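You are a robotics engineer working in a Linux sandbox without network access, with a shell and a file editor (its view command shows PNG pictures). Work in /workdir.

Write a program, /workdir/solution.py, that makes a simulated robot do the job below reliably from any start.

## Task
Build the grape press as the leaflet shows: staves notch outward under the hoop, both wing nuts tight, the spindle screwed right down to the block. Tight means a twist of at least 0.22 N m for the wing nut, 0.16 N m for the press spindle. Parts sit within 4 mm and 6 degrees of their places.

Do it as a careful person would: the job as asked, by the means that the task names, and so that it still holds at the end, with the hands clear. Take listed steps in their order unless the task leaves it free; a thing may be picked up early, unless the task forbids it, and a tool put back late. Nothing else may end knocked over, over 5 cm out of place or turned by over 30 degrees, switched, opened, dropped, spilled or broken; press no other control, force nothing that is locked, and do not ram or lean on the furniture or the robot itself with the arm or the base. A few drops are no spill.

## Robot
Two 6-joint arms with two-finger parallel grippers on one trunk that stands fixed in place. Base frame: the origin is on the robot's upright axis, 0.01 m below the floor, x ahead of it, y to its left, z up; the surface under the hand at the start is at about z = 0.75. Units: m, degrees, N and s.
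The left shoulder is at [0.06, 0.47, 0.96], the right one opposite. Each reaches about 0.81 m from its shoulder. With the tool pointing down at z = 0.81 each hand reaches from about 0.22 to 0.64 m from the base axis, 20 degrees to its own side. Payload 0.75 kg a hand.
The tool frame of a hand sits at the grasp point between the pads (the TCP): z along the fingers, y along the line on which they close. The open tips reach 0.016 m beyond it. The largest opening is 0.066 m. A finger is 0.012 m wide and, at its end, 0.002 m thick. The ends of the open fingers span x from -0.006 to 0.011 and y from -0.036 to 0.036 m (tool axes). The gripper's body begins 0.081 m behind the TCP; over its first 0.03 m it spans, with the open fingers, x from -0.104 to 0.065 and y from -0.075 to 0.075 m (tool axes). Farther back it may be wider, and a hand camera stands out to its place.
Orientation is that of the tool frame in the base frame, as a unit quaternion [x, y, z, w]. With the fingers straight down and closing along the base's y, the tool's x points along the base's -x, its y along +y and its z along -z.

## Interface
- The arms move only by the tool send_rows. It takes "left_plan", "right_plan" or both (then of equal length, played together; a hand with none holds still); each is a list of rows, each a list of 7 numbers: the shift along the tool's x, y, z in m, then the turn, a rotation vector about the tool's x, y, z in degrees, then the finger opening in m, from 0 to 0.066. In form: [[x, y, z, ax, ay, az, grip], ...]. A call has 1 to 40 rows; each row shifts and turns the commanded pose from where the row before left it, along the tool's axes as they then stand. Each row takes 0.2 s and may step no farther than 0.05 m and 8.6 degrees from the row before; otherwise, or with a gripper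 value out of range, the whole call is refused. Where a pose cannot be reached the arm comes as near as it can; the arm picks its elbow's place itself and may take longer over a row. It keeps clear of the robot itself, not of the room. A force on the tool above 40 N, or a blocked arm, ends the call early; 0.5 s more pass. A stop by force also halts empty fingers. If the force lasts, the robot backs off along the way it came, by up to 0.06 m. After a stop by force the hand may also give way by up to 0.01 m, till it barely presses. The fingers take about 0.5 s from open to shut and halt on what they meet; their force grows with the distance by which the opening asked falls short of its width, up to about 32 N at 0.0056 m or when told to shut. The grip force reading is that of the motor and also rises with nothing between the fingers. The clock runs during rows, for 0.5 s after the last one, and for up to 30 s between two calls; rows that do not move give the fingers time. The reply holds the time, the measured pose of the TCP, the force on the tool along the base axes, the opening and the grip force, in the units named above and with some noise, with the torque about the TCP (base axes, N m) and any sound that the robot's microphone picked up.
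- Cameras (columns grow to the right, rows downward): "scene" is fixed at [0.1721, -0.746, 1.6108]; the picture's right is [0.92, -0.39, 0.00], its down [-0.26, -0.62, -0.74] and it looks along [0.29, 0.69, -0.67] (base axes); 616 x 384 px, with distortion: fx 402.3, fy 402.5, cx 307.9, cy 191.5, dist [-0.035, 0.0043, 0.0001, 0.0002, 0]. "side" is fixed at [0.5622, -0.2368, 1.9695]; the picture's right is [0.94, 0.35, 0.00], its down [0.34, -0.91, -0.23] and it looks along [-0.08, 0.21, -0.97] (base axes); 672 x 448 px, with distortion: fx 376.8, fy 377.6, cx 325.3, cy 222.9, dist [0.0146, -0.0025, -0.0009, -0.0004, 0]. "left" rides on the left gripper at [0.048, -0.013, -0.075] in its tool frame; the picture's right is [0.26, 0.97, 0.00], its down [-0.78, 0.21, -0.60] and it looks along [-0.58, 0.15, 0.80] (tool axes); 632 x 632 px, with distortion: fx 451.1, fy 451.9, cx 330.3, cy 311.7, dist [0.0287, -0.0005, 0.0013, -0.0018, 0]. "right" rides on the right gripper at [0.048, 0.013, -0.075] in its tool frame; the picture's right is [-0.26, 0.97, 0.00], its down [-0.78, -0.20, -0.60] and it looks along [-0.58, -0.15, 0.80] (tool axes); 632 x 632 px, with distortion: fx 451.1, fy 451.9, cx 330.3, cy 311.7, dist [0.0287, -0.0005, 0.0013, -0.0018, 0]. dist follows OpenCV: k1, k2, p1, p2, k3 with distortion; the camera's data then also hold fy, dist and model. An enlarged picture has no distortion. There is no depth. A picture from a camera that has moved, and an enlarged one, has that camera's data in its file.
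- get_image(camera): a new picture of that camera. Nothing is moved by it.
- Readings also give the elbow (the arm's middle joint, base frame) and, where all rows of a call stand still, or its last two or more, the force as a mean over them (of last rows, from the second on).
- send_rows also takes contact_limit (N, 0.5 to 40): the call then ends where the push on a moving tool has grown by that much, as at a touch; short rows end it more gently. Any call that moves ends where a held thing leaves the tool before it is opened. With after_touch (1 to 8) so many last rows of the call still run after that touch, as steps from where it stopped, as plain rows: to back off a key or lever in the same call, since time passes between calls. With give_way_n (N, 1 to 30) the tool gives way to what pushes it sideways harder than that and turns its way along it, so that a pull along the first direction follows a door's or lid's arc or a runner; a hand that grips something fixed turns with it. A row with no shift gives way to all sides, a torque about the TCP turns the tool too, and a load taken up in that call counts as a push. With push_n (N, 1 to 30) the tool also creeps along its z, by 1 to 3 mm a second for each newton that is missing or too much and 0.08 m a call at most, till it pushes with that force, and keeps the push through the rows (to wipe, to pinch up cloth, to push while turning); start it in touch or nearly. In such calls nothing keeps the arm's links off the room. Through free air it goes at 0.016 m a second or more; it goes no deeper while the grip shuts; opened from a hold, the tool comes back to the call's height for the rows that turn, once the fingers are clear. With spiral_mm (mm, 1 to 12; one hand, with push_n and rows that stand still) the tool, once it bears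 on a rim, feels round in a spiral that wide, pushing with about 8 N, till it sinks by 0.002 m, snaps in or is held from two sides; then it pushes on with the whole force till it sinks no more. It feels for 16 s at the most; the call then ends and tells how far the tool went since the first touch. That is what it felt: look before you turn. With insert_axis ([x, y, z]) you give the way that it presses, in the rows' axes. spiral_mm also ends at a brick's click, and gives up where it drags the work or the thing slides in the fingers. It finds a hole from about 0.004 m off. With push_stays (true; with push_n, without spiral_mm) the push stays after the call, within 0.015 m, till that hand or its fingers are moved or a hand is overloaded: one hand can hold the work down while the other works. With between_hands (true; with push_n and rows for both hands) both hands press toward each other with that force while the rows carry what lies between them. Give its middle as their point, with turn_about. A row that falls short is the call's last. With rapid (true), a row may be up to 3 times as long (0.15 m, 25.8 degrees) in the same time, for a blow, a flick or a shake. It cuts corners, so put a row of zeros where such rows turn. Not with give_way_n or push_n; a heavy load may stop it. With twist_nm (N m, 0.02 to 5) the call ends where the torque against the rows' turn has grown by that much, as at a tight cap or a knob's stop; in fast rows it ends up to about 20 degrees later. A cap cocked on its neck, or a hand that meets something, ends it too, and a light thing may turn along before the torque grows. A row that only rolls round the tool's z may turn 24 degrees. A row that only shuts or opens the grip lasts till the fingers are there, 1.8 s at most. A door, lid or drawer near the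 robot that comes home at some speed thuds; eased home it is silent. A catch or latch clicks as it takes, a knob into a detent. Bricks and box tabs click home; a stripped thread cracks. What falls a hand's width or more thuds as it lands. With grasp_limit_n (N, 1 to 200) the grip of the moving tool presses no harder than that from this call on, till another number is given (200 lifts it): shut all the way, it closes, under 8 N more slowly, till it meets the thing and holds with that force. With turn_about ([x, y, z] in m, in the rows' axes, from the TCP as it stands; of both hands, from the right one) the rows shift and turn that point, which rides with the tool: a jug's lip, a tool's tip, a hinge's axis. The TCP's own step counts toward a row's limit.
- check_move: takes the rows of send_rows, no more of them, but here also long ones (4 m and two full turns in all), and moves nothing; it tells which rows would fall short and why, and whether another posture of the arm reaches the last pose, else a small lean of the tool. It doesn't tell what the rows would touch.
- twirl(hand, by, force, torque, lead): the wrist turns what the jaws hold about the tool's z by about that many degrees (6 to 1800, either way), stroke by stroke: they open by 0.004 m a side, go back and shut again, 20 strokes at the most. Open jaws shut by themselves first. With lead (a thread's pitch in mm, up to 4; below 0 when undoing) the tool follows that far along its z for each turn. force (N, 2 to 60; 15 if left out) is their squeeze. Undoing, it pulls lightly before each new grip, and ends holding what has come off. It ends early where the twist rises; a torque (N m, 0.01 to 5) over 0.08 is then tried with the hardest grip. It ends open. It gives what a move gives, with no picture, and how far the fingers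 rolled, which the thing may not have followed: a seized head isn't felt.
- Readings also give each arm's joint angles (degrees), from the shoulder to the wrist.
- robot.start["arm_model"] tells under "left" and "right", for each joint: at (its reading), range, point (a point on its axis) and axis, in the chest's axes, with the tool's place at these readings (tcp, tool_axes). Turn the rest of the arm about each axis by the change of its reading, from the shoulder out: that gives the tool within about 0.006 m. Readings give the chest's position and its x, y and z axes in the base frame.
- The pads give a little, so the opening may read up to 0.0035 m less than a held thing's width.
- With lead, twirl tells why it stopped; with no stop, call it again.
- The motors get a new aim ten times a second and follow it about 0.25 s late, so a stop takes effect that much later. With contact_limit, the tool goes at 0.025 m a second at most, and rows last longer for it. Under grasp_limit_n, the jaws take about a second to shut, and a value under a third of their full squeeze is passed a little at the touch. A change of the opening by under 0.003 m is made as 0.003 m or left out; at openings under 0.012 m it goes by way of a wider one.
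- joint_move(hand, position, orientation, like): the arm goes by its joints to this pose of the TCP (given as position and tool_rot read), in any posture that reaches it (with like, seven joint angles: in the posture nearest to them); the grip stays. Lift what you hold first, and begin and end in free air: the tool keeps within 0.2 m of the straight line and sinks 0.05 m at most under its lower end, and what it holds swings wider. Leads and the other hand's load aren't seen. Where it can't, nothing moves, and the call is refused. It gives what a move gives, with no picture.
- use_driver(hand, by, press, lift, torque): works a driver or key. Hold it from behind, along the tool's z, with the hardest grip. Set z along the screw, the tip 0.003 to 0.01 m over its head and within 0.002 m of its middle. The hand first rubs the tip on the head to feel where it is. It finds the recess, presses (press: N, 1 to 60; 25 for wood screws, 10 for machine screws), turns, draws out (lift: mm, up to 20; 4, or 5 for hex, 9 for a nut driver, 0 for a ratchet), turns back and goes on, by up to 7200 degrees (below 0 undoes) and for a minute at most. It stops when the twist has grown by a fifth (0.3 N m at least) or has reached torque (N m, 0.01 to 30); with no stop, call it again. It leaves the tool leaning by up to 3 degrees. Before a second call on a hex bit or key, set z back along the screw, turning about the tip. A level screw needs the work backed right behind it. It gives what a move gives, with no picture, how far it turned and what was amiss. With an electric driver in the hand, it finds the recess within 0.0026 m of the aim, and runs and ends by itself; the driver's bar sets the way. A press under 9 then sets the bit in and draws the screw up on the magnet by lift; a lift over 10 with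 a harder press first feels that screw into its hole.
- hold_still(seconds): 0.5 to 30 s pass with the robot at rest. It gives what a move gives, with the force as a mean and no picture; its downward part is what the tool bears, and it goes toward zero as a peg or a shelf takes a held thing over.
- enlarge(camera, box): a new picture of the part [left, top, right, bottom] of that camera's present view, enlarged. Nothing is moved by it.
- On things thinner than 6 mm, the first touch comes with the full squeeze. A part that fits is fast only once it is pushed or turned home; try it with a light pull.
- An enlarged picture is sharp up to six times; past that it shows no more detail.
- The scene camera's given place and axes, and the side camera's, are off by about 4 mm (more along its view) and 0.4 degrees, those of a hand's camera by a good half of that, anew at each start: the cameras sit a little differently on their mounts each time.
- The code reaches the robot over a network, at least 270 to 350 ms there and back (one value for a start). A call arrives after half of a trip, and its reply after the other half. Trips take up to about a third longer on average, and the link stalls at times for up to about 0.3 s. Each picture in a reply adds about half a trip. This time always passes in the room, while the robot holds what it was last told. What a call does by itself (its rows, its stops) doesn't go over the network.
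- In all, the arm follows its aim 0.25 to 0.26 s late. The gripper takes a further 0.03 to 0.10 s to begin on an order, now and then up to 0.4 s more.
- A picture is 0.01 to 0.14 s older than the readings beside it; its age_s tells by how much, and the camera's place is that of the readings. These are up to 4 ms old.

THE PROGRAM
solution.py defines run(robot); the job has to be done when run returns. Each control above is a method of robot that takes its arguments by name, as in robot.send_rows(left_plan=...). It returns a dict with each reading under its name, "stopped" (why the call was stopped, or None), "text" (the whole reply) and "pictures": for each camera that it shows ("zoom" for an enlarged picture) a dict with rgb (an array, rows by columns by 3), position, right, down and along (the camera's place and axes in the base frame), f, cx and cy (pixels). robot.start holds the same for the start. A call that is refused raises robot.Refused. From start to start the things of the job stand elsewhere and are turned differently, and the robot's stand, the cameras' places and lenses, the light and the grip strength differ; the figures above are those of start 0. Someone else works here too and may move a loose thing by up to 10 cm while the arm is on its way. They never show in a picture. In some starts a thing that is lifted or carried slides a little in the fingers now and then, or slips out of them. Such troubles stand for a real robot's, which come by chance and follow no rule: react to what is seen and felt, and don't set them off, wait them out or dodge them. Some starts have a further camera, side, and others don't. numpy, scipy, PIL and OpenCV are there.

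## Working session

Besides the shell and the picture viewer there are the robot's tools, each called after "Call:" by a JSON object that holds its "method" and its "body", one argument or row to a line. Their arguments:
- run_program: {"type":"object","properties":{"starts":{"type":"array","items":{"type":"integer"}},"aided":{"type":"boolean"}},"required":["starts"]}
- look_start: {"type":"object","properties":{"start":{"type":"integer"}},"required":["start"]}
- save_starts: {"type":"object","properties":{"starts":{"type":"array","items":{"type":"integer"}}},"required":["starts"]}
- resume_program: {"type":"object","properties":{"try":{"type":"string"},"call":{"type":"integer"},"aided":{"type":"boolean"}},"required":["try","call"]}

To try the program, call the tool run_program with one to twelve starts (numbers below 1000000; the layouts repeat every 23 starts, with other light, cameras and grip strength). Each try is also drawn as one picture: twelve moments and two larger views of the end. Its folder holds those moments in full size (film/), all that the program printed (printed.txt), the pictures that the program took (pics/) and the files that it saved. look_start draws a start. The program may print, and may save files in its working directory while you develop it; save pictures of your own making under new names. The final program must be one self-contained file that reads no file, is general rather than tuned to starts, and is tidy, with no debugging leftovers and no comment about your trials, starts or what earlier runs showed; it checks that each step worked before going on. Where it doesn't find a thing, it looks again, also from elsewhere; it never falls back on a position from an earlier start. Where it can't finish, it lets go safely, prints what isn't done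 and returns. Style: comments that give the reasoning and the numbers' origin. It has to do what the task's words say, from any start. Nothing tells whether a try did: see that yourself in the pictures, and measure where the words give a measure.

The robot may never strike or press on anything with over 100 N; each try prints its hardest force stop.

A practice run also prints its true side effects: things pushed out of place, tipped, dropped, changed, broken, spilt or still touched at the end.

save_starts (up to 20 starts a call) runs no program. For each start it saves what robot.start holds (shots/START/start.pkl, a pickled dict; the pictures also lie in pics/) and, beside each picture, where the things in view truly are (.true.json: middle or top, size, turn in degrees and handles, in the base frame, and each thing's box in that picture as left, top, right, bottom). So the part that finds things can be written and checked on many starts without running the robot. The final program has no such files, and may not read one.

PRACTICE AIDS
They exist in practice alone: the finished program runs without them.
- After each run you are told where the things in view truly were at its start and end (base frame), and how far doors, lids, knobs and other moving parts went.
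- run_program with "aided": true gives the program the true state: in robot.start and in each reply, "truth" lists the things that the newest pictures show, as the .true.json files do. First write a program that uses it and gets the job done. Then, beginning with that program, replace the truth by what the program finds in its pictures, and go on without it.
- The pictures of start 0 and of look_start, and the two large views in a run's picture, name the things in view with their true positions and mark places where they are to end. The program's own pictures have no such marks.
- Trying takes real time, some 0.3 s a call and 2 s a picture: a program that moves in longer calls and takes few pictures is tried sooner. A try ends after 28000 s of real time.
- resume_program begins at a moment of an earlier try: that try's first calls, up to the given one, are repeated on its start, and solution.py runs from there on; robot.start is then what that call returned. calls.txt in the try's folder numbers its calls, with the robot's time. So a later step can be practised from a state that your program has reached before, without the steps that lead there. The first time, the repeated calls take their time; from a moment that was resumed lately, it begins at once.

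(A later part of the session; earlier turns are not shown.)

```bash
cd /workdir; cat src/p4_plan.py src/p5_find.py
```

```text
# ---------------------------------------------------------------------------------------------
# Planning. Costs have no unit: about 1 is "a little awkward", infinite is "can't be done".
# ---------------------------------------------------------------------------------------------

AMPLE = 25  # room enough for fast moves, in which the soft arm is off its path by up to 15 mm
RUNG = 15  # between the heights of a way up
REGRASP_COST = 8
TABLE_SIDE = 540  # this far to either side of the press, a thing is well on the table
STEPS_UP = shift(np.outer([0, 25], Z))  # the hand comes and goes from straight above
# Dots stand farther apart behind the fingertips, and a wrong angle tells more there.
HAND_SLACK = np.clip(0.07 * (16 - hand_dots(0)[:, 2]), 0, 6)


def room(points, things, slack=0):
    """For each thing (row) and each set of points (column), their distance, up to AMPLE."""
    out = np.full((len(things), len(points)), float(AMPLE))
    points, slack = np.float32(points), np.broadcast_to(slack, points.shape[:2])
    low, high = points.min((0, 1)), points.max((0, 1))
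    for gaps, thing in zip(out, things):
        mesh = thing.kind.mesh
        if norm(thing.middle - np.clip(thing.middle, low, high)) < mesh.radius + AMPLE:
            local = apply(np.float32(inv(thing.pose)), points)
            near = (abs(local - np.float32(mesh.middle)) < np.ptp(mesh.corners, axis=0) / 2 + AMPLE).all(-1)
            apart = np.min([distance(solid, *local[near].T) for solid in thing.kind.solids], 0)
            if thing.kind is STAVE and thing.seat is not None:
                apart += 4  # loose in its pocket, its top gives way by that much to a fingertip
            np.minimum.at(gaps, np.nonzero(near)[0], apart - slack[near])
    return out


def strain(joints, give=0):
    """The cost of postures near a straight elbow or wrist, or near the end of the wrist's roll."""
    excess = [(60 - joints[..., 2]) / 12, (35 - joints[..., 4]) / 12, (abs(joints[..., 5]) - 145) / 15]
    return np.where(in_reach(joints, give), (np.maximum(excess, 0) ** 2).sum(0), np.inf)


def crowding(gap):
    return np.where(gap > 1, (5 / np.maximum(gap, 1)) ** 2, np.inf)


def grasp_cost(arm, tools, kg=0, give=0):
    """The cost of pinching from above with a level closing line, and of lifting from there; obstacles aside."""
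    cost = np.full(tools.shape[:-2], np.inf)
    fair = (tools[..., 2, 2] < -0.1 + 0.02 * give) & (abs(tools[..., 2, 1]) < 0.14 + 0.02 * give)
    fair &= norm(apply(tools, np.negative(LINKS[5])) - arm.shoulder, axis=-1) < 640  # saves time
    if fair.any():
        # The camera sees a held thing best from below the fingers, with the tool leaning by some 30 degrees.
        tilt = np.degrees(np.arctan2(-tools[fair][:, 2, 0], -tools[fair][:, 2, 2]))
        joints = arm.solve(tools[fair])
        heavy = np.maximum(arm.burden(joints, kg) - (STALL - 1), 0) / 0.3
        cost[fair] = strain(joints, give) + ((tilt - 30) / 35) ** 2 + heavy ** 2
    return cost


def grasps_of(kind):
    """Tool poses in a thing's frame, all round each pinch, and their widths."""
    tools, widths = [], []
    for (point, line, width), sign in itertools.product(kind.pinches, (1, -1)):
        tools.append(aimed(point, heading(sign * line) - 90, np.arange(-180, 180, 10)))
        widths += [width] * len(tools[-1])
    return np.concatenate(tools), np.array(widths)


def way_up(arm, tool, foot=TIP):
    """Joint readings that take a point of the tool, the foot of what it holds, straight up rung by rung.

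    Where the elbow would have to straighten, the tool leans back about that point instead: a degree
    gains some 4 mm. High up, where that no longer helps, the shoulder alone lifts on.
    """
    wrist = apply(tool, np.negative(LINKS[5]))
    shoulder = arm.shoulder + arm.faults[:3]
    leans = turn(np.outer(np.arange(0, 25, 0.25), apply(yaw(heading(wrist - shoulder)), -Y)), apply(tool, foot))
    rises = np.arange(20)[:, None] * RUNG * Z
    near = norm(apply(leans, wrist) + rises[:, None] - shoulder, axis=2) < max(587, norm(wrist - shoulder) + 2)
    joints = arm.solve(shift(rises) @ leans[near.argmax(1)] @ tool)
    last = int(np.cumprod((near.any(1) & in_reach(joints, 8))[1:]).sum())
    joints[last:] = joints[last]
    joints[last:, 1] -= np.arange(20 - last) * np.degrees(RUNG / norm(place_of(tool) - shoulder))
    return joints


# One carry: the tool's pose in the thing's frame, the pinch's width, where the thing is to go,
# and the number of that goal (None for a spot on the table).
Carry = namedtuple('Carry', 'cost arm grasp width target goal')


class Scene:
    """What stands where, and which moves that leaves."""

    def __init__(self, arms, base):
        self.arms, self.base, self.things = arms, base, [base]
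        self.table = base.pose[2, 3]

    def others(self, *left_out):
        held = [arm.held for arm in self.arms]
        return [thing for thing in self.things if thing not in left_out and thing not in held]

    def bodies(self, *left_out):
        return [thing.body for thing in self.others(*left_out)]

    def missing(self, kind):
        return STOCK.get(kind, 1) - sum(thing.kind is kind for thing in self.things)

    def leeway(self, arm, joints):
        """For each posture, the room round forearm, open hand and what it holds."""
        frames = arm.frames(joints)
        dots = [hand_dots(arm.gap), apply(arm.in_hand, arm.held.kind.dots)] if arm.held else [hand_dots(WIDE_OPEN)]
        points = np.concatenate([apply(frames[5], np.concatenate(dots)), apply(frames[2], LINK_DOTS)], 1)
        return np.minimum(room(points, self.others()).min(0), points[..., 2].min(1) - self.table)

    def route(self, arm, tool):
        """Joint readings that take the arm to a tool pose: up as far as needed, across, and down."""
        up, down = (way_up(arm, end, place_of(arm.in_hand) if arm.held else TIP) for end in (arm.tool, tool))
        # Along the way the arm needs to be no freer than it ever gets above its ends.
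        free = [self.leeway(arm, way) for way in (up, down)]
        needed = min(AMPLE, *(gaps.max() for gaps in free)) - 2
        first, last = (np.flatnonzero(gaps > needed)[::2] for gaps in free)
        for i, j in sorted(itertools.product(first, last), key=lambda pair: sum(pair) + max(pair)):
            across = sweep([up[i], down[j]], arm)
            if self.leeway(arm, np.linspace(up[i], down[j], 2 * len(across))).min() > needed - 1:
                return np.concatenate([up[1:i + 1], across, down[:j][::-1]])
        return np.concatenate([up[1:], sweep([up[-1], PARKED, down[-1]], arm), down[-2::-1]])

    def way_in(self, arm):
        """Joint readings that slide the held thing over the table till it is near enough for the shoulder to lift."""
        kind, liftable = arm.held.kind, STALL - 0.85
        if arm.burden(arm.joints, kind.kg) < liftable:
            return []
        inward = apply(yaw(heading(arm.shoulder - place_of(arm.tool))), X)
        tools = yaw(np.arange(-20, 21), arm.shoulder)[:, None] @ shift(np.outer(np.arange(16) * 12, inward)) @ arm.tool
        joints, dots = arm.solve(tools), np.concatenate([hand_dots(arm.gap), apply(arm.in_hand, kind.dots)])
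        gaps = np.array([room(apply(row, dots), self.others()).min(0) for row in tools])
        aside = abs((tools @ arm.in_hand)[..., 1, 3] - self.base.pose[1, 3])
        free = (gaps > min(gaps[20, 0] - 2, 12)) & in_reach(joints, 8) & (aside < max(aside[20, 0] + 5, TABLE_SIDE))
        unseen, ways, queue = set(map(tuple, np.argwhere(free))), {(20, 0): []}, [(20, 0)]
        for i, j in queue:
            for cell in (i, j + 1), (i - 1, j + 1), (i + 1, j + 1), (i - 1, j), (i + 1, j):
                if cell in unseen and cell not in ways:
                    ways[cell] = ways[i, j] + [joints[cell]]
                    queue.append(cell)
        burdens = np.maximum(arm.burden(joints, kind.kg), liftable)
        return ways[min(ways, key=lambda cell: burdens[cell] + len(ways[cell]) / 500)]

    def obstacle_cost(self, arm, grasp, opening, kind, pose, others):
        points = apply(STEPS_UP @ pose @ grasp, hand_dots(min(opening, WIDE_OPEN)))
        own = room(points, [Thing(kind, pose)], HAND_SLACK / 2).min()
        if min(own, (points[0, :, 2] - HAND_SLACK).min() - self.table) < -0.5:
            return np.inf
        return float(crowding(room(points, others, HAND_SLACK).min()))

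    def spots(self, thing):
        """Poses on free patches of the table, within easy reach, in which a thing can be set down."""
        places = np.array([(x, y, self.table + 10) for x in range(290, 600, 30) for y in range(-420, 421, 30)])
        size = norm(thing.kind.mesh.corners[:, :2], axis=1).max() + (25 if thing.kind is SPINDLE else 0)
        disc = np.concatenate([apply(yaw(np.arange(0, 360, 15)), r * X) for r in np.linspace(5, size + 30, 5)])
        gaps = [room(places[:, None] + rings, self.others(thing)).min(0) for rings in (disc * size / (size + 30), disc)]
        reach = norm([places - arm.shoulder for arm in self.arms], axis=2)
        cost = crowding(gaps[0] / 3) + crowding(gaps[1] + 30) * 50 + np.maximum(240 + size - places[:, 0], 0) / 10
        chosen = []
        for wanted in (reach.max(0), reach[0], reach[1]) * 2:  # handy for both arms, for the left, for the right
            best = np.argmin(cost + ((wanted - 480) / 80) ** 2)
            if np.isfinite(cost[best]):
                chosen.append(places[best] - 10 * Z)
            cost = np.where(norm(places - places[best], axis=1) < 70, np.inf, cost)
        rests = [thing.kind.rests[0]]  # as it is meant to stand, or as it lies
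        if abs(lean(thing.pose) - lean(rests[0])) > 45:
            rests.append(max(thing.kind.rests, key=lambda rest: rest[2, :3] @ thing.pose[2, :3]))
        turns = yaw(np.arange(0, 360 if lean(np.array(rests)).max() > 10 else thing.kind.period or 1, 15))
        return np.array([shift(place) @ way @ rest for place in chosen for way in turns for rest in rests]
                        ).reshape(-1, 4, 4)

    def plan(self, thing, goals, goal_costs=0, limit=np.inf, regrasps=(False, True)):
        """The first carry of the cheapest way to get a thing to one of the goals, or None.

        Costs start out without obstacles; those of the best way are filled in until it stays the best.
        """
        others, kg = self.others(thing), thing.kind.kg
        holder = next((arm for arm in self.arms if arm.held is thing), None)
        grasps, widths = grasps_of(thing.kind)
        if holder:  # the grasp it has counts as one more, and may go a little past the limits
            grasps, widths = np.concatenate([grasps, inv(holder.in_hand)[None]]), np.r_[widths, holder.gap]
        first_spot = 1 + len(goals)
        best = None
        for regrasp in regrasps:
            if regrasp and limit < REGRASP_COST + np.min(goal_costs):
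                break
            poses = np.concatenate([thing.pose[None], goals] + ([self.spots(thing)] if regrasp else []))
            cost = np.stack([grasp_cost(arm, poses[:, None] @ grasps, kg) for arm in self.arms], 1)  # pose, arm, grasp
            if holder:
                cost[0], cost[..., -1] = np.inf, np.inf
                cost[:, self.arms.index(holder), -1] = np.r_[0, grasp_cost(holder, poses[1:] @ grasps[-1], kg, 6)]
            cost[1:first_spot] += np.reshape(goal_costs, (-1, 1, 1))
            if thing.kind in (NUT, SPINDLE):  # the goals are turns about the thread; the first stroke must be long
                blocked = [np.isinf(np.roll(cost[1:first_spot], k, 0)) for k in range(1, len(goals) // 3 + 1)]
                cost[1:first_spot] += 20 * np.maximum.accumulate(blocked).mean(0) ** 2
            checked = {(0, self.arms.index(holder), len(grasps) - 1)} if holder else set()
            while True:
                last = cost[1:first_spot].min(0)
                onward = np.r_[np.inf, np.zeros(len(goals)), REGRASP_COST + (cost[first_spot:] + last).min((1, 2))]
                total = cost[0] + cost + onward[:, None, None]
                stop, arm, grasp = np.unravel_index(total.argmin(), total.shape)
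                if total.min() >= limit:
                    break
                nodes = [(0, arm, grasp), (stop, arm, grasp)]
                if stop >= first_spot:
                    second = np.unravel_index((cost[stop] + last).argmin(), last.shape)
                    nodes += [(stop, *second), (1 + cost[1:first_spot, second[0], second[1]].argmin(), *second)]
                if checked.issuperset(nodes):
                    limit = total.min()
                    best = Carry(limit, self.arms[arm], grasps[grasp], widths[grasp], poses[stop],
                                 stop - 1 if stop < first_spot else None)
                    break
                for node in set(nodes) - checked:
                    opening = widths[node[2]] + (LET_GO if 0 < node[0] < first_spot else STRADDLE)
                    cost[node] += self.obstacle_cost(self.arms[node[1]], grasps[node[2]], opening, thing.kind,
                                                     poses[node[0]], others)
                    checked.add(node)
        return best

    def pocket_costs(self, pockets):
        """For each set of filled pockets (as bits), the least cost of filling the rest.

        Staves that are in get in the hand's way at the other pockets, so the order matters.
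        """
        staves = [Thing(STAVE, pocket, pocket) for pocket in pockets]
        fixed = [thing for thing in self.things if thing.kind is not STAVE]
        grasps, widths = grasps_of(STAVE)
        loose = np.array([thing.middle for thing in self.things if thing.kind is STAVE])
        filled = (np.arange(256)[:, None] >> np.arange(8)) % 2 == 1
        step = np.full((256, 8), 1000.0)
        for arm, (k, stave) in itertools.product(self.arms, enumerate(staves)):
            # An arm that is far from the staves has to be handed each one.
            fetch = REGRASP_COST * np.mean(norm(loose - arm.shoulder, axis=1) > 700) / 2
            costs = fetch + grasp_cost(arm, stave.pose @ grasps)
            for g in np.flatnonzero(np.isfinite(costs)):
                points = apply(STEPS_UP @ stave.pose @ grasps[g], hand_dots(widths[g] + LET_GO))
                gaps = room(points, staves + fixed, HAND_SLACK).min(1)
                gap = np.minimum(np.where(filled, gaps[:8], AMPLE).min(1), gaps[8:].min())
                step[:, k] = np.minimum(step[:, k], costs[g] + crowding(gap))
        rest = np.zeros(256)
        for bits in range(254, -1, -1):
            rest[bits] = min(step[bits, k] + rest[bits | 1 << k] for k in np.flatnonzero(~filled[bits]))
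        return rest

    def viewpoints(self, arm, body, near):
        """Tool poses from which the hand's camera sees a body, the closest to it and to a posture first."""
        mesh, pose = body
        point = apply(pose, mesh.middle)
        ways = heading(point - arm.shoulder) + np.arange(-160, 161, 20)
        away, way, tilt = (a.ravel() for a in np.meshgrid([0, 40, 90, 160], ways, np.arange(-10, 71, 10)))
        tools = gazing(arm, point, max(140, 2.2 * mesh.radius + 50) + away, way, tilt)
        joints = arm.solve(tools)
        cost = strain(joints) / 2 + away / 50 + ((tilt - 25) / 30) ** 2 + abs(joints - near).max(1) / 40
        ends = np.linspace(0, 0.9, 10)[:, None]
        for k in np.argsort(cost)[:np.isfinite(cost).sum()]:
            sight = point + (place_of(tools[k] @ arm.mount) - point) * (1 - ends)
            blockers = [thing for thing in self.others() if thing.seat is None and norm(thing.middle - point) > 20]
            if self.leeway(arm, joints[k:k + 1])[0] >= AMPLE - 1 and room(sight[None], blockers).min(initial=9) > 5:
                yield tools[k]


def gazing(arm, point, away, way, tilt):
    """Tool poses with a point so far from the camera, in the upper half of its picture, clear of the fingers."""
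    seen = apply(arm.mount, np.multiply.outer(away, [0, -0.27, 0.96]))
    return aimed(point, way, tilt) @ shift(TIP - seen)


# ---------------------------------------------------------------------------------------------
# Finding the press, calibrating the arms on it, and finding the parts
# ---------------------------------------------------------------------------------------------

SEEN, FAINT, PLAIN = 0.33, 0.42, 0.58  # supports: of a thing where it is expected, and of one found anew
# Pictures of these places, with y counted from the press, cover what the arms can reach of the table.
PATCHES = [(x, side * y, 0) for side in (-1, 1) for x, y in ((300, 160), (500, 210), (700, 210),
                                                             (700, 450), (500, 450), (300, 450))]


def level(pose, height):
    return shift([*place_of(pose)[:2], height]) @ yaw(heading(pose[:3, 0]))


class Lookout:
    """Builds the scene from pictures and keeps it up to date."""

    def __init__(self, robot):
        self.robot = robot
        self.arms = [Arm(robot, name) for name in ('left', 'right')]
        self.fixed = [name for name in ('side', 'scene') if name in robot.start['pictures']]
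        self.fixes = {name: np.eye(4) for name in self.fixed}  # from a fixed camera's given pose to its true one
        self.scene = None

    def go(self, arm, tool, opening=None):
        """Take an arm to a tool pose, with the other one out of the way."""
        for other in self.arms:
            if other is not arm:
                self.park(other)
        self.drive(arm, tool, opening)

    def drive(self, arm, tool, opening=None):
        for _ in range(4):  # near a straight elbow, the joints' friction alone can stop a call
            if arm.travel(self.scene.route(arm, tool), opening):
                return
        raise Trouble(f'the {arm.name} arm keeps being stopped ({arm.stopped})')

    def park(self, arm):
        if abs(arm.joints - PARKED).max() > 8:
            self.drive(arm, arm.frames(PARKED)[5])
            arm.jump(PARKED)

    def picture(self, camera):
        view = View(self.robot.get_image(camera=camera)['pictures'][camera])
        view.pose = self.fixes[camera] @ view.pose
        return view

    def enlarged(self, camera, point, width):
        """A fixed camera's picture of a patch so wide round a point, or None if that is out of its view."""
        whole = View(self.robot.start['pictures'][camera])
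        whole.pose = self.fixes[camera] @ whole.pose
        centre = whole.project(point)
        if (abs(centre - whole.size / 2) > whole.size / 2).any():
            return None
        share = np.clip(width * whole.f / norm(point - place_of(whole.pose)) / whole.size.min(), 1 / 6, 1)
        half = share * whole.size / 2
        centre = np.clip(centre, half, whole.size - half)
        view = View(self.robot.enlarge(camera=camera, box=np.int32(np.r_[centre - half, centre + half]).tolist())
                    ['pictures']['zoom'])
        view.pose, view.blockers = self.fixes[camera] @ view.pose, self.arms[0].bodies() + self.arms[1].bodies()
        return view

    def find_base(self):
        for arm in self.arms:
            arm.travel(sweep([arm.joints, PARKED], arm))
            arm.jump(PARKED)
        guess = shift([540, 0, 745])  # before the robot, on a table at about 0.75 m, spout towards it
        fit = locate([self.picture(camera) for camera in self.fixed], [(BASE.mesh, guess)], guess,
                     [200, 260, 0, 0, 0, 25], [200, 200, 8, 0.2, 0.2, 25], tries=12)
        pose = fit.move @ guess
        self.scene = Scene(self.arms, Thing(BASE, level(pose, np.clip(pose[2, 3], 720, 770))))
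        self.middle = self.scene.base.pose @ shift(80 * Z)
        for camera in self.fixed:
            view = self.enlarged(camera, place_of(self.middle), 330)
            fit = locate([view], [self.scene.base.body], self.middle, [20, 20, 0, 0, 0, 3], [15, 15, 15, 0.6, 0.6, 2])
            self.fixes[camera] = inv(fit.move)

    def calibrate(self, arm):
        """Look at the press base from postures as unlike each other as can be had high above the table."""
        base = self.scene.base
        point = apply(base.pose, TRAY_TOP * Z)
        away, way, tilt, roll = (a.ravel() for a in np.meshgrid(
            [270, 350, 430], heading(point - arm.shoulder) + np.arange(-50, 51, 25), [25, 40, 55, 70], [0, -70, 70, 150]))
        tools = gazing(arm, point, away, way, tilt)
        sight = point - place_of(tools @ arm.mount)
        tools = turn(sight * (roll / away)[:, None], point) @ tools
        joints = arm.solve(tools)
        dots = apply(inv(base.pose) @ tools, hand_dots(WIDE_OPEN))
        # 50 mm over the studs and short of the leaflet: the uncalibrated hand may be 25 mm off.
        joints = joints[(strain(joints) < 1) & (dots[..., 2].min(1) > STUD_TOP + 50) & (dots[..., 0].max(1) < 90)]
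        chosen = [joints[abs(joints[:, [3, 5]]).sum(1).argmin()]]
        while len(chosen) < 9:
            unlike = norm((joints[:, None] - chosen) * [3, 2, 1.5, 1, 1.5, 0.6], axis=2).min(1)
            chosen.append(joints[unlike.argmax()])
        views = []
        while chosen:
            joints = chosen.pop(abs(np.array(chosen) - arm.joints).max(1).argmin())
            self.go(arm, arm.frames(joints)[5], WIDE_OPEN if len(chosen) % 2 else 50)
            views.append(arm.look())
            span = np.array([0, 0, 25, 10, 10, 9]) * (1 if len(arm.sightings) < 4 else 0.4)
            fit = locate(views[-1:], [base.body], views[-1].pose, span, [30, 30, 30, 9, 9, 9], tries=5)
            fit = refine(views[-1:], [base.body], self.middle, [50] * 6, move=fit.move, reaches=(2,))
            if fit.support > 0.45:
                arm.sight(views[-1], fit, self.middle)
                arm.calibrate()
        if len(arm.sightings) < 5 or np.median(arm.calibrate()) > 4:
            raise Trouble(f'the {arm.name} arm could not be calibrated on the press base')
        return views

    def overlook(self, arm, point, aside):
        """A hand's picture of the table round a point, from above all that stands on it and so far to the left."""
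        way = heading(point - arm.shoulder)
        away, ways, tilt = (a.ravel() for a in np.meshgrid(
            [400, 460, 520, 600], way + np.arange(-160, 161, 20), np.arange(-50, 51, 5)))
        tools = gazing(arm, point, away, ways, tilt)
        joints, wanted = arm.solve(tools), point + apply(yaw(way), [-200, aside, 400])
        cost = strain(joints) + (norm(place_of(tools @ arm.mount) - wanted, axis=1) / 80) ** 2
        cost += abs(joints - arm.joints).max(1) / 60
        low = apply(tools, hand_dots(WIDE_OPEN))[..., 2].min(1) < self.scene.table + LEAFLET_HIGH + AMPLE
        self.go(arm, tools[np.where(low, np.inf, cost).argmin()], WIDE_OPEN)
        return arm.look()

    def survey(self, points, aside):
        """Pictures of points on the table from the fixed cameras and from the nearer hand."""
        for arm in self.arms:
            self.park(arm)
        views = list(filter(None, [self.enlarged(camera, point, 380) for camera in self.fixed for point in points]))
        return views + [self.overlook(self.arms[int(point[1] < 0)], point, aside * (-1) ** k)
                        for k, point in enumerate(points)]

    def find_leaflet(self, views):
        base = self.scene.base
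        guesses = base.pose @ shift([(x, y, 0) for x in (150, 230) for y in range(-160, 161, 80)])  # behind the press
        fit, guess = max(((locate(views, [(LEAFLET.mesh, guess)], guess, [40, 40, 0, 0, 0, 10],
                                  [50, 50, 1, 0.1, 0.1, 10], [base.body], tries=2), guess) for guess in guesses),
                         key=lambda pair: merit(pair[0]))
        if fit.support > SEEN:
            self.scene.things.append(Thing(LEAFLET, fit.move @ guess))

    def find(self, kind, rests, views, centres, needed, loose=1):
        """Add the missing things of a kind to the scene, as far as the views give them the support needed."""
        scene, bare = self.scene, (centres[:, None] + apply(yaw(np.arange(0, 360, 20)), 50 * X)).reshape(-1, 3)
        while missing := scene.missing(kind):
            for view in views:  # the rack stays in, since staves are seen against it
                view.rule_out([thing.body for thing in scene.things if (kind, thing.kind) != (STAVE, RACK)], bare)
            seen = [recognise(clearest(views, kind, pose, scene.bodies()), kind, pose, 7, scene.bodies(), loose)
                    for pose in itertools.islice(hunches(views, kind, rests, centres), 10 + 2 * missing)]
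            for pose, fit in sorted(seen, key=lambda pair: -pair[1].support):
                # Only the best of a round may be faint: the rest is clearer once that is accounted for.
                clear = fit.count > 60 and fit.support > (needed if scene.missing(kind) == missing else PLAIN)
                gaps = room(apply(pose, np.vstack([kind.dots, kind.mesh.middle]))[:, None], scene.things).min(0)
                if scene.missing(kind) and clear and gaps.min() > -5 and gaps[-1] > 2:
                    scene.things.append(Thing(kind, pose))
            if scene.missing(kind) == missing:
                break

    def vanished(self, views, *left_out):
        """The loose things that the views should show, but don't."""
        for thing in self.scene.others(*left_out):
            if thing.kind.pinches and thing.seat is None:
                fits = [refine([view], [thing.body], shift(thing.middle), [3, 3, 2, 1, 1, 3], self.scene.bodies(thing))
                        for view in clearest(views, thing.kind, thing.pose, self.scene.bodies(thing))]
                supports = [fit.support for fit in fits if fit.count > 40]
                if supports and max(supports) < 0.27:
                    yield thing

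    def take_stock(self, lost=None):
        """Find all that the scene lacks: first round where a thing was lost, then all over the table."""
        scene, views = self.scene, []
        table = np.add(PATCHES, [0, scene.base.pose[1, 3], scene.table])
        squares = np.array([(x, y, 0) for x in range(260, 830, SQUARE) for y in range(-585, 600, SQUARE)])
        searches = [(table, squares + [0, scene.base.pose[1, 3], scene.table], aside) for aside in (80, -160, 240)]
        if lost:
            scene.things.remove(lost)
            near = np.r_[lost.middle[:2], scene.table]
            squares = near + SQUARE * np.array([(x, y, 0) for x in (-1, 0, 1) for y in (-1, 0, 1)])
            searches.insert(0, (near + np.outer([-40, 0, 40], X), squares, 160))
        for points, centres, aside in searches:
            views += self.survey(points, aside)
            for thing in list(self.vanished(views)):
                scene.things.remove(thing)
            if scene.missing(LEAFLET):
                self.find_leaflet(views)
            for needed in (PLAIN, FAINT):
                for view in views:  # what is known already sets each picture true
                    fit = refine([view], scene.bodies(), self.middle, [2, 2, 2, 0.3, 0.3, 0.3], reaches=(6, 4, 3))
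                    if fit.support > FAINT and fit.count > 60:
                        view.pose = inv(fit.move) @ view.pose
                for kind in STOCK:
                    self.find(kind, kind.rests[:1 if kind is STAVE and not lost else None], views, centres, needed)
            for kind in STOCK:  # a thing may have fallen over, and then may lean on another or lie on the rack
                if lost or aside != 80:
                    self.find(kind, [above(rest, height) for rest in kind.rests for height in (4, RACK_HIGH - 4)],
                              views, centres, FAINT, 20)
            if not any(scene.missing(kind) for kind in (LEAFLET, *STOCK)):
                return
        raise Trouble('not found: ' + ', '.join(kind.name for kind in (LEAFLET, *STOCK) if scene.missing(kind)))
```

```bash
cd /workdir; cat src/p6_job.py src/p7_screw.py src/p8_run.py
```

```text
# ---------------------------------------------------------------------------------------------
# Taking and placing
# ---------------------------------------------------------------------------------------------

def misfit(kind, pose, seat):
    """How far a pose is from a seat: sideways, upward, in lean and in turn."""
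    off = inv(seat) @ pose
    return np.array([norm((place_of(pose) - place_of(seat))[:2]), pose[2, 3] - seat[2, 3], lean(off),
                     abs(wrap(heading(off[:3, 0]), kind.period)) if kind.period else 0])


class Handler(Lookout):
    """Takes parts and puts them down."""

    def close_views(self, arm, thing):
        """The hand's picture and, for a thing at the press, the fixed cameras', all set true on the press base."""
        views, base = [arm.look()], self.scene.base
        if norm((thing.middle - base.middle)[:2]) < 140:
            width = 2.4 * thing.kind.mesh.radius + 40
            views += filter(None, [self.enlarged(camera, thing.middle, width) for camera in self.fixed])
            for view in views:
                fit = refine([view], [base.body], self.middle, [1, 1, 1, 0.2, 0.2, 0.2],
                             self.scene.bodies(base, thing) + [thing.body])
                if fit.support > 0.45 and fit.count > 60:
                    if view is views[0]:
                        arm.sight(view, fit, self.middle)
                        arm.calibrate()
                    view.pose = inv(fit.move) @ view.pose
        return views

    def inspect(self, arm, thing, near):
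        """Look at a thing from close by and correct its pose; also see that its neighbours are still there."""
        for tool in itertools.islice(self.scene.viewpoints(arm, thing.body, near), 0, 12, 6):
            self.go(arm, tool, WIDE_OPEN)
            views = [arm.look()]
            pose, fit = recognise(views, thing.kind, thing.pose, 12, self.scene.bodies(thing), thing.loose)
            if fit.support > FAINT and fit.count > 25:
                thing.pose = pose
                views += filter(None, [self.enlarged(camera, thing.middle, 380) for camera in self.fixed])
                for other in self.vanished(views, thing):
                    raise Lost(other)
                return
        raise Lost(thing)

    def check_place(self, views, thing, span, loose):
        """Correct the pose of a thing that is at most a few mm off."""
        fit = locate(views, [thing.body], shift(thing.middle), [span, span, 0, 0, 0, span],
                     [span / 2, span / 2, 0.7 * loose, 0.3 * loose, 0.3 * loose, span / 2], self.scene.bodies(thing))
        if fit.support < SEEN or fit.count < 25:
            raise Lost(thing)
        thing.pose = fit.move @ thing.pose

    def check_hold(self, arm):
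        """See how a thing sits in the fingers now."""
        thing = arm.held
        thing.pose = arm.tool @ arm.in_hand
        views, others = self.close_views(arm, thing), self.scene.bodies()
        # It can slide between the pads and swing about the closing line; the rest is nearly fixed.
        frame, freedom = arm.tool @ shift(TIP), np.array([1, 0.4, 1, 0.7, 2, 0.7])
        fit = locate(views, [thing.body], frame, np.zeros(6), freedom, others)
        for span in [8, 0, 8, 4, 20, 4], [15, 0, 15, 12, 50, 8]:
            wide = locate(views, [thing.body], frame, span, 5 * freedom, others)
            fit = wide if wide.support > fit.support + 0.08 else fit
            if fit.support > FAINT:
                break
        thing.pose = fit.move @ thing.pose
        arm.in_hand = inv(arm.tool) @ thing.pose

    def take(self, thing, carry):
        """Pinch a thing and lift it a little."""
        arm = carry.arm
        self.go(arm, above(thing.pose @ carry.grasp, 32), carry.width + STRADDLE)
        for height, span in (27, 6), (0, 3):
            arm.settle(above(thing.pose @ carry.grasp, height), within=(2, 3, 2))
            self.check_place([arm.look()], thing, span, thing.loose)
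        arm.settle(thing.pose @ carry.grasp, within=(1, 1, 1.5))
        arm.grip(0)
        arm.held, arm.in_hand = thing, inv(arm.tool) @ thing.pose
        if slide := self.scene.way_in(arm):
            arm.travel(slide)
        arm.travel(way_up(arm, arm.tool, place_of(arm.in_hand))[1:4])
        self.check_hold(arm)

    def bring(self, arm, pose, within):
        arm.settle(pose @ inv(arm.in_hand), place_of(arm.in_hand), within)

    def lower(self, arm, pose, beyond):
        """Take the held thing down to a pose and let the shoulder sink on by so much; gives how far it went on.

        Were the other joints to go on too, they would shove a thing that is held up sideways.
        """
        path = arm.line(arm.tool, pose @ inv(arm.in_hand), 1.5)
        sink = np.degrees(beyond / norm((place_of(pose) - arm.shoulder)[:2]))
        arm.follow(np.concatenate([path, path[-1] + np.outer([0.5, 1], [0, sink, 0, 0, 0, 0])]))
        return pose[2, 3] - (arm.tool @ arm.in_hand)[2, 3]

    def put(self, arm, seat, depth):
        """Lower the held thing into a seat whose last so many mm are a close fit. False if it won't go in.

        The arm lands within about 1 mm of its aim, which is more than some seats leave, so the thing
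        pecks lightly at places round the aim till it sinks in.
        """
        thing = arm.held
        heights = np.arange(depth + 14, depth + 110, 8)
        gaps = room(apply(shift(np.outer(heights, Z)) @ seat, thing.kind.dots), self.scene.others()).min(0)
        clear = heights[(gaps > 9).argmax()]  # from there down it may pass close by other things
        self.go(arm, above(seat, clear + 10) @ inv(arm.in_hand))
        self.bring(arm, above(seat, clear), (2, 3, 2))
        self.check_hold(arm)
        if clear > heights[0]:
            self.bring(arm, above(seat, clear - 3), (1.5, 3, 1.5))
            self.bring(arm, above(seat, heights[0] + 2), (2, 3, 2))
            self.check_hold(arm)
        self.bring(arm, above(seat, heights[0]), (1.2, 2, 1.5))
        for attempt in range(14):
            aim = shift(apply(yaw(137.5 * attempt), 0.5 * np.sqrt(max(attempt - 2, 0)) * X)) @ seat
            self.bring(arm, above(aim, depth + 2), (0.6, 1.2, 0.8))
            if not depth or self.lower(arm, above(aim, depth - 1), 6) > 2.5:
                self.lower(arm, seat, 5)
                self.check_hold(arm)
                if (misfit(thing.kind, thing.pose, seat) < [3, 2.5, 5, 5]).all():
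                    return True
            self.bring(arm, above(seat, depth + 5), (2, 3, 2))
            self.check_hold(arm)
        return False

    def release(self, arm, extra=LET_GO):
        arm.held = None
        arm.grip(arm.gap + 1.5 + extra)  # the pads give by about 1.5 mm
        arm.travel(way_up(arm, arm.tool)[1:4])

    def set_down(self, arm, spot):
        """Leave the held thing on the table."""
        thing = arm.held
        if not self.put(arm, spot, 0):
            self.lower(arm, spot, 5)
        self.release(arm, STRADDLE)
        thing.pose = level(thing.pose @ inv(spot), 0) @ spot

    def aside(self, thing):
        """The carry that takes a thing to the handiest free spot."""
        spots = self.scene.spots(thing)
        carry = self.scene.plan(thing, spots, regrasps=[False]) if len(spots) else None
        if not carry:
            raise Trouble(f'no hand can carry the {thing.kind.name} from where it is')
        return carry._replace(goal=None)

    def next_carry(self, things, goals, goal_costs):
        """Of some things the one that is cheapest to bring to a goal, and its next carry."""
        chosen, best = things[0], None
        for thing in things:
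            if carry := self.scene.plan(thing, goals, goal_costs, best.cost if best else np.inf):
                chosen, best = thing, carry
        return chosen, best or self.aside(chosen)

    def fetch(self, kind, goals, goal_costs):
        """Get a loose thing of a kind into a hand, held so that it can go to one of the goals. Gives that carry."""
        things = [thing for thing in self.scene.things if thing.kind is kind and thing.seat is None]
        for _ in range(5):
            thing, carry = self.next_carry(things, goals, goal_costs)
            things = [thing]
            self.inspect(carry.arm, thing, carry.arm.solve(thing.pose @ carry.grasp))
            self.take(*self.next_carry(things, goals, goal_costs))
            _, carry = self.next_carry(things, goals, goal_costs)
            if carry.goal is not None:
                return carry
            self.set_down(carry.arm, carry.target)
        raise Trouble(f'no grasp brings the {kind.name} to its place')

    def seat(self, arm, seat, depth, within=3.3):
        """Put the held thing in its place in the press, let go, and see whether it sits right."""
        thing = arm.held
        if not self.put(arm, seat, depth):
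            return False
        self.release(arm)
        views = self.close_views(arm, thing)
        pose, fit = recognise(views, thing.kind, seat, 4, self.scene.bodies(thing), 5)
        if fit.support < SEEN:
            raise Lost(thing)
        thing.pose = pose
        if (abs(misfit(thing.kind, pose, seat)) < [within, 3.3, 5, 5]).all():  # the task allows 4 mm and 6 degrees
            thing.seat = seat
        return thing.seat is not None


# ---------------------------------------------------------------------------------------------
# Turning threads
# ---------------------------------------------------------------------------------------------

# pitch: mm a turn. end: the height at which it gets tight. opening: lets the fingers pass round it.
# holds, the firmest first: (heading of the closing line on the thing, how far off that may be,
# height on its axis, how far the fingertips go past that point).
Thread = namedtuple('Thread', 'pitch end opening holds')
THREADS = {NUT: Thread(1.5, COLLAR_TOP + BEAM_THICK, 58, [(78, 34, 10, 3), (0, 15, 17, 8)]),
           SPINDLE: Thread(2, TRAY_TOP + PLATE_THICK + BLOCK_HIGH, WIDE_OPEN, [(0, 90, 78, 6)])}
WAYS, TILTS = np.meshgrid(np.arange(0, -360, -5), np.arange(-70, 71, 5))
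# The tool as for aimed(), with its fingertips by bite past a height on the thread's axis.
Stance = namedtuple('Stance', 'way tilt height bite')


def stance_tools(thing, stances):
    way, tilt, height, bite = np.moveaxis(np.array(stances, float), -1, 0)
    return aimed(place_of(thing.pose) + np.multiply.outer(height, Z), way, tilt) @ shift(np.multiply.outer(bite, Z))


def evenly(path, step):
    """The postures of a fine path between which no joint goes much farther than step."""
    gone = np.r_[0, np.cumsum(abs(np.diff(path, axis=0)).max(1))]
    return path[np.searchsorted(gone, np.linspace(0, gone[-1], int(gone[-1] / step) + 2)[1:] - 1e-9)]


class Turner(Handler):
    """Screws wing nuts and the spindle down."""

    def swings(self, arm, thing, tools, bearable=3):
        """For tools that stand 5 degrees apart along their rows, how far the hand can swing on from each."""
        joints = arm.solve(tools)
        free = (strain(joints) < bearable) & (arm.burden(joints, 0) < STALL - 0.8)
        if free.any():
            dots = apply(tools[free], hand_dots(THREADS[thing.kind].opening))
            free[free] = room(dots, self.scene.others(thing), HAND_SLACK).min(0) > 1
        return 5 * np.cumprod([np.roll(free, -k, -1) for k in range(37)], 0)[1:].sum(0)

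    def best_stroke(self, thing, arm_now, stance_now, firm):
        """The arm, the stance to start from and the angle of the longest stroke on a thing as it stands."""
        best, holds = (0, None, None, 0), THREADS[thing.kind].holds
        for arm, hold in itertools.product(self.arms, holds):
            line, leeway, height, bite = hold
            stances = np.stack(np.broadcast_arrays(WAYS, TILTS, height, bite), -1)
            angles = self.swings(arm, thing, stance_tools(thing, stances))
            askew = wrap(WAYS + 90 - heading(thing.pose[:3, 0]) - line, 180)
            worth = 100 + angles - 8 * abs(askew) / leeway - abs(TILTS - 30) / 10
            if firm and hold is holds[0]:  # a finger meets a wing 23 degrees past the middle of the hold
                worth += 200 * (angles > askew + 45)
            worth *= (angles > 0) * (abs(askew) <= leeway) * (1 if arm is arm_now else 0.8)
            if stance_now:
                worth *= np.where(abs(TILTS - stance_now.tilt) < 20, 1, 0.9)
            k = np.unravel_index(worth.argmax(), worth.shape)
            if worth[k] > best[0]:
                best = worth[k], arm, Stance(*stances[k]), angles[k]
        if not best[0]:
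            raise Trouble(f'no hand can swing round the {thing.kind.name}')
        return best[1:]

    def check_thread(self, arm, thing):
        """See how high a thing is on its thread and how it is turned; gives by how much it lags what was thought."""
        for look in lambda: [arm.look()], lambda: self.close_views(arm, thing):
            fit = locate(look(), [thing.body], thing.pose, [0, 0, 3, 0, 0, thing.kind.period / 2],
                         [0.4, 0.4, 2, 0.2, 0.2, 90], self.scene.bodies(thing))
            if fit.support > SEEN:
                thing.pose = level(fit.move @ thing.pose, (fit.move @ thing.pose)[2, 3])
                return wrap(heading(fit.move[:3, 0]) - 15, thing.kind.period) + 15
        raise Lost(thing)

    def swing(self, arm, thing, angle, piece=180, press=0):
        """Turn what the hand holds clockwise and down along its thread, piece by piece.

        Ends early, with True, once the fingers are prised 3 mm apart.
        """
        angles, start, least = np.arange(angle + 1.0), arm.tool, arm.gap
        moves = shift(np.outer(-angles / 360 * THREADS[thing.kind].pitch, Z)) @ yaw(-angles, place_of(thing.pose))
        path = arm.solve(moves @ start)
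        for first in range(0, angle, piece):
            if not arm.follow(evenly(path[first:first + piece + 1], 5), press=press) or abs(arm.gap - least) > 3:
                break
            least = min(least, arm.gap)
        gone = -heading((arm.tool @ inv(start))[:3, 0])
        thing.pose = moves[abs(wrap(angles - gone)).argmin()] @ thing.pose
        return arm.gap > least + 3

    def take_stance(self, thing, arm, stance, old):
        """Bring the open fingers round a thing for a stroke, by swinging back from an old stance if that can be done."""
        opening, path = THREADS[thing.kind].opening, None
        if old and abs(old.tilt - stance.tilt) < 20:
            now = old._replace(way=stance.way - 120 + wrap(heading(arm.tool[:3, 1]) - 90 - stance.way + 120))
            path = arm.solve(stance_tools(thing, np.linspace(now, stance, 90)))
        if path is None or not in_reach(path, 6).all():
            self.go(arm, above(stance_tools(thing, stance), 25), opening)
        else:
            arm.travel(evenly(path, 7), opening)
        arm.settle(stance_tools(thing, stance), within=(2, 2, 3))

    def screw_down(self, arm, thing):
        """Turn a thing down its thread till it is tight. The torque reading is too rough to tell, but the grip does.

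        A wing prises fingers that squeeze with 23 N or more apart by 0.3 mm a degree, which takes 0.4 N m.
        Where there is no wing, the fingers slip round at about 0.3 N m. Both are more than the task asks.
        """
        thread, stance, slips = THREADS[thing.kind], None, 0
        for _ in range(120):
            old_arm, old = arm, stance
            arm, stance, angle = self.best_stroke(thing, arm, stance, slips > 0)
            self.take_stance(thing, arm, stance, old if arm is old_arm else None)
            lag = self.check_thread(arm, thing)
            left = thing.pose[2, 3] - self.scene.table - thread.end
            if left < 1.5 and lag > 18:
                slips += 1
            elif thing.kind is SPINDLE:
                slips = 0
            if slips == (4 if thing.kind is NUT else 2):
                break
            if thing.kind is NUT and abs(lag) > 10:  # the wings stand otherwise than the stance was chosen for
                continue
            arm.settle(stance_tools(thing, stance), within=(2, 2, 3))
            arm.grip(0)
            if thing.kind is NUT and left < 2 and arm.gap < 35:
                if self.swing(arm, thing, angle, piece=8):
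                    break
            else:  # short strokes keep slipping fingers on the thing; a light push helps the thread to catch
                short = slips or (thing.kind is SPINDLE and left < 0)
                self.swing(arm, thing, min(angle, 30) if short else angle, press=2 * (left > 9.5))
            arm.grip(thread.opening)
        else:
            raise Trouble(f'the {thing.kind.name} does not get tight')
        self.release(arm, WIDE_OPEN)
        self.check_place(self.close_views(arm, thing), thing, 3, 3)
        if thing.pose[2, 3] - self.scene.table > thread.end + 2:
            raise Trouble(f'the {thing.kind.name} sticks before it is down')

    def start_nut(self, arm, mouth):
        """Set the held nut on its stud and give it a first stroke. False if it won't catch."""
        nut = arm.held
        self.go(arm, above(mouth, 22) @ inv(arm.in_hand))
        for _ in range(4):
            self.bring(arm, above(mouth, 8), (2, 3, 2))
            self.check_hold(arm)
            self.bring(arm, above(mouth, 2), (0.6, 1.2, 1))
            self.lower(arm, above(mouth, -1), 4)
            arm.follow([arm.joints], press=2)
            nut.pose = level(mouth, (arm.tool @ arm.in_hand)[2, 3])
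            self.swing(arm, nut, self.swings(arm, nut, yaw(WAYS[0], place_of(mouth)) @ arm.tool, 6)[0], press=2)
            # A pull of 2 or 3 N: a nut that has caught holds the hand down.
            arm.follow(arm.line(arm.tool, above(arm.tool, 9), 3))
            self.check_hold(arm)
            if (misfit(NUT, nut.pose, mouth)[:3] < [2.5, 0, 5]).all():
                arm.follow([arm.joints + [0, 0.2, 0, 0, 0, 0]])
                return True
            self.go(arm, above(mouth, 12) @ inv(arm.in_hand))
        return False

    def screw_on(self, arm, start):
        """Start the held thing on its thread, which begins at a pose, and screw it tight. False if it won't start."""
        thing = arm.held
        if not (self.start_nut(arm, start) if thing.kind is NUT else self.put(arm, start, SPINDLE_LEAD_IN)):
            return False
        self.release(arm, WIDE_OPEN)
        thing.seat, thing.pose = start, level(thing.pose, thing.pose[2, 3])
        thing.pose[:2, 3] = start[:2, 3]
        self.screw_down(arm, thing)
        return True


# ---------------------------------------------------------------------------------------------
# The job
# ---------------------------------------------------------------------------------------------

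class Builder(Turner):
    """Goes through the leaflet's steps."""

    def install(self, kind, goals, fit_in, goal_costs=0, **how):
        """Get a thing of a kind into one of the goals, whatever gets moved or slips. Gives that goal's number."""
        for _ in range(8):
            try:
                carry = self.fetch(kind, goals, goal_costs)
                if fit_in(carry.arm, carry.target, **how):
                    return carry.goal
                if carry.arm.held:
                    self.set_down(carry.arm, self.aside(carry.arm.held).target)
            except Lost as lost:
                self.take_stock(lost.thing)
        raise Trouble(f'the {kind.name} does not go into its place')

    def upright(self, place, step):
        """Upright poses at a place in the press, so many degrees apart."""
        return self.scene.base.pose @ shift(place) @ yaw(np.arange(0, 360, step))

    def over(self, kind, height):
        """The place in the press at some height over the middle of the part of a kind, as that really sits."""
        pose = next(thing.pose for thing in self.scene.things if thing.kind is kind)
        return [*place_of(inv(self.scene.base.pose) @ pose)[:2], height]

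    def look_around(self):
        self.find_base()
        for arm in self.arms:
            self.calibrate(arm)
        self.take_stock()

    def lay_plate(self):
        # The staves will leave it 2.5 mm all round.
        self.install(PLATE, self.upright(TRAY_TOP * Z, 15), self.seat, depth=0, within=1.7)

    def stand_staves(self):
        pockets = self.upright(POCKET_FLOOR * Z, 45) @ shift(STAVE_RADIUS * X)
        rest = self.scene.pocket_costs(pockets)
        while True:
            seats = [thing.seat for thing in self.scene.things if thing.kind is STAVE and thing.seat is not None]
            filled = sum(1 << k for k, pocket in enumerate(pockets) if any(np.allclose(pocket, seat) for seat in seats))
            if filled == 255:
                return
            costs = np.array([np.inf if filled >> k & 1 else rest[filled | 1 << k] for k in range(8)])
            self.install(STAVE, pockets, self.seat, costs - costs.min(), depth=TRAY_TOP - POCKET_FLOOR)

    def slip_on_hoop(self):
        self.install(HOOP, self.upright((POCKET_FLOOR + STAVE_STEP) * Z, 180), self.seat, depth=STAVE_HIGH - STAVE_STEP)

    def stand_block(self):
        # Its hollow foot goes over the plate's peg.
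        self.install(BLOCK, self.upright(self.over(PLATE, TRAY_TOP + PLATE_THICK), 15), self.seat,
                     depth=PLATE_HIGH - PLATE_THICK)

    def lay_beam(self):
        self.install(BEAM, self.upright(COLLAR_TOP * Z, 180), self.seat, depth=STUD_TOP - COLLAR_TOP)

    def screw_on_nuts(self):
        for side in (-1, 1):
            self.install(NUT, self.upright([0, side * POST_Y, STUD_TOP], 10), self.screw_on)

    def screw_in_spindle(self):
        self.install(SPINDLE, self.upright(self.over(BEAM, COLLAR_TOP + BOSS_TOP - SPINDLE_LEAD_IN), 10), self.screw_on)

    def clear_hands(self):
        for arm in self.arms:
            if arm.held:
                self.set_down(arm, self.aside(arm.held).target)
            self.park(arm)


def run(robot):
    builder = Builder(robot)
    steps = [('finding the parts', builder.look_around), ('the plate', builder.lay_plate),
             ('the staves', builder.stand_staves), ('the hoop', builder.slip_on_hoop),
             ('the block', builder.stand_block), ('the beam', builder.lay_beam),
             ('the wing nuts', builder.screw_on_nuts), ('the spindle', builder.screw_in_spindle)]
    for number, (_, step) in enumerate(steps):
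        try:
            step()
        except (Trouble, robot.Refused) as trouble:
            print(f'Stopped: {trouble}. Not done: {", ".join(name for name, _ in steps[number:])}.')
            break
    else:
        print('The press is built.')
    try:
        builder.clear_hands()
    except (Trouble, robot.Refused) as trouble:
        print(f'The hands are not clear: {trouble}.')
```

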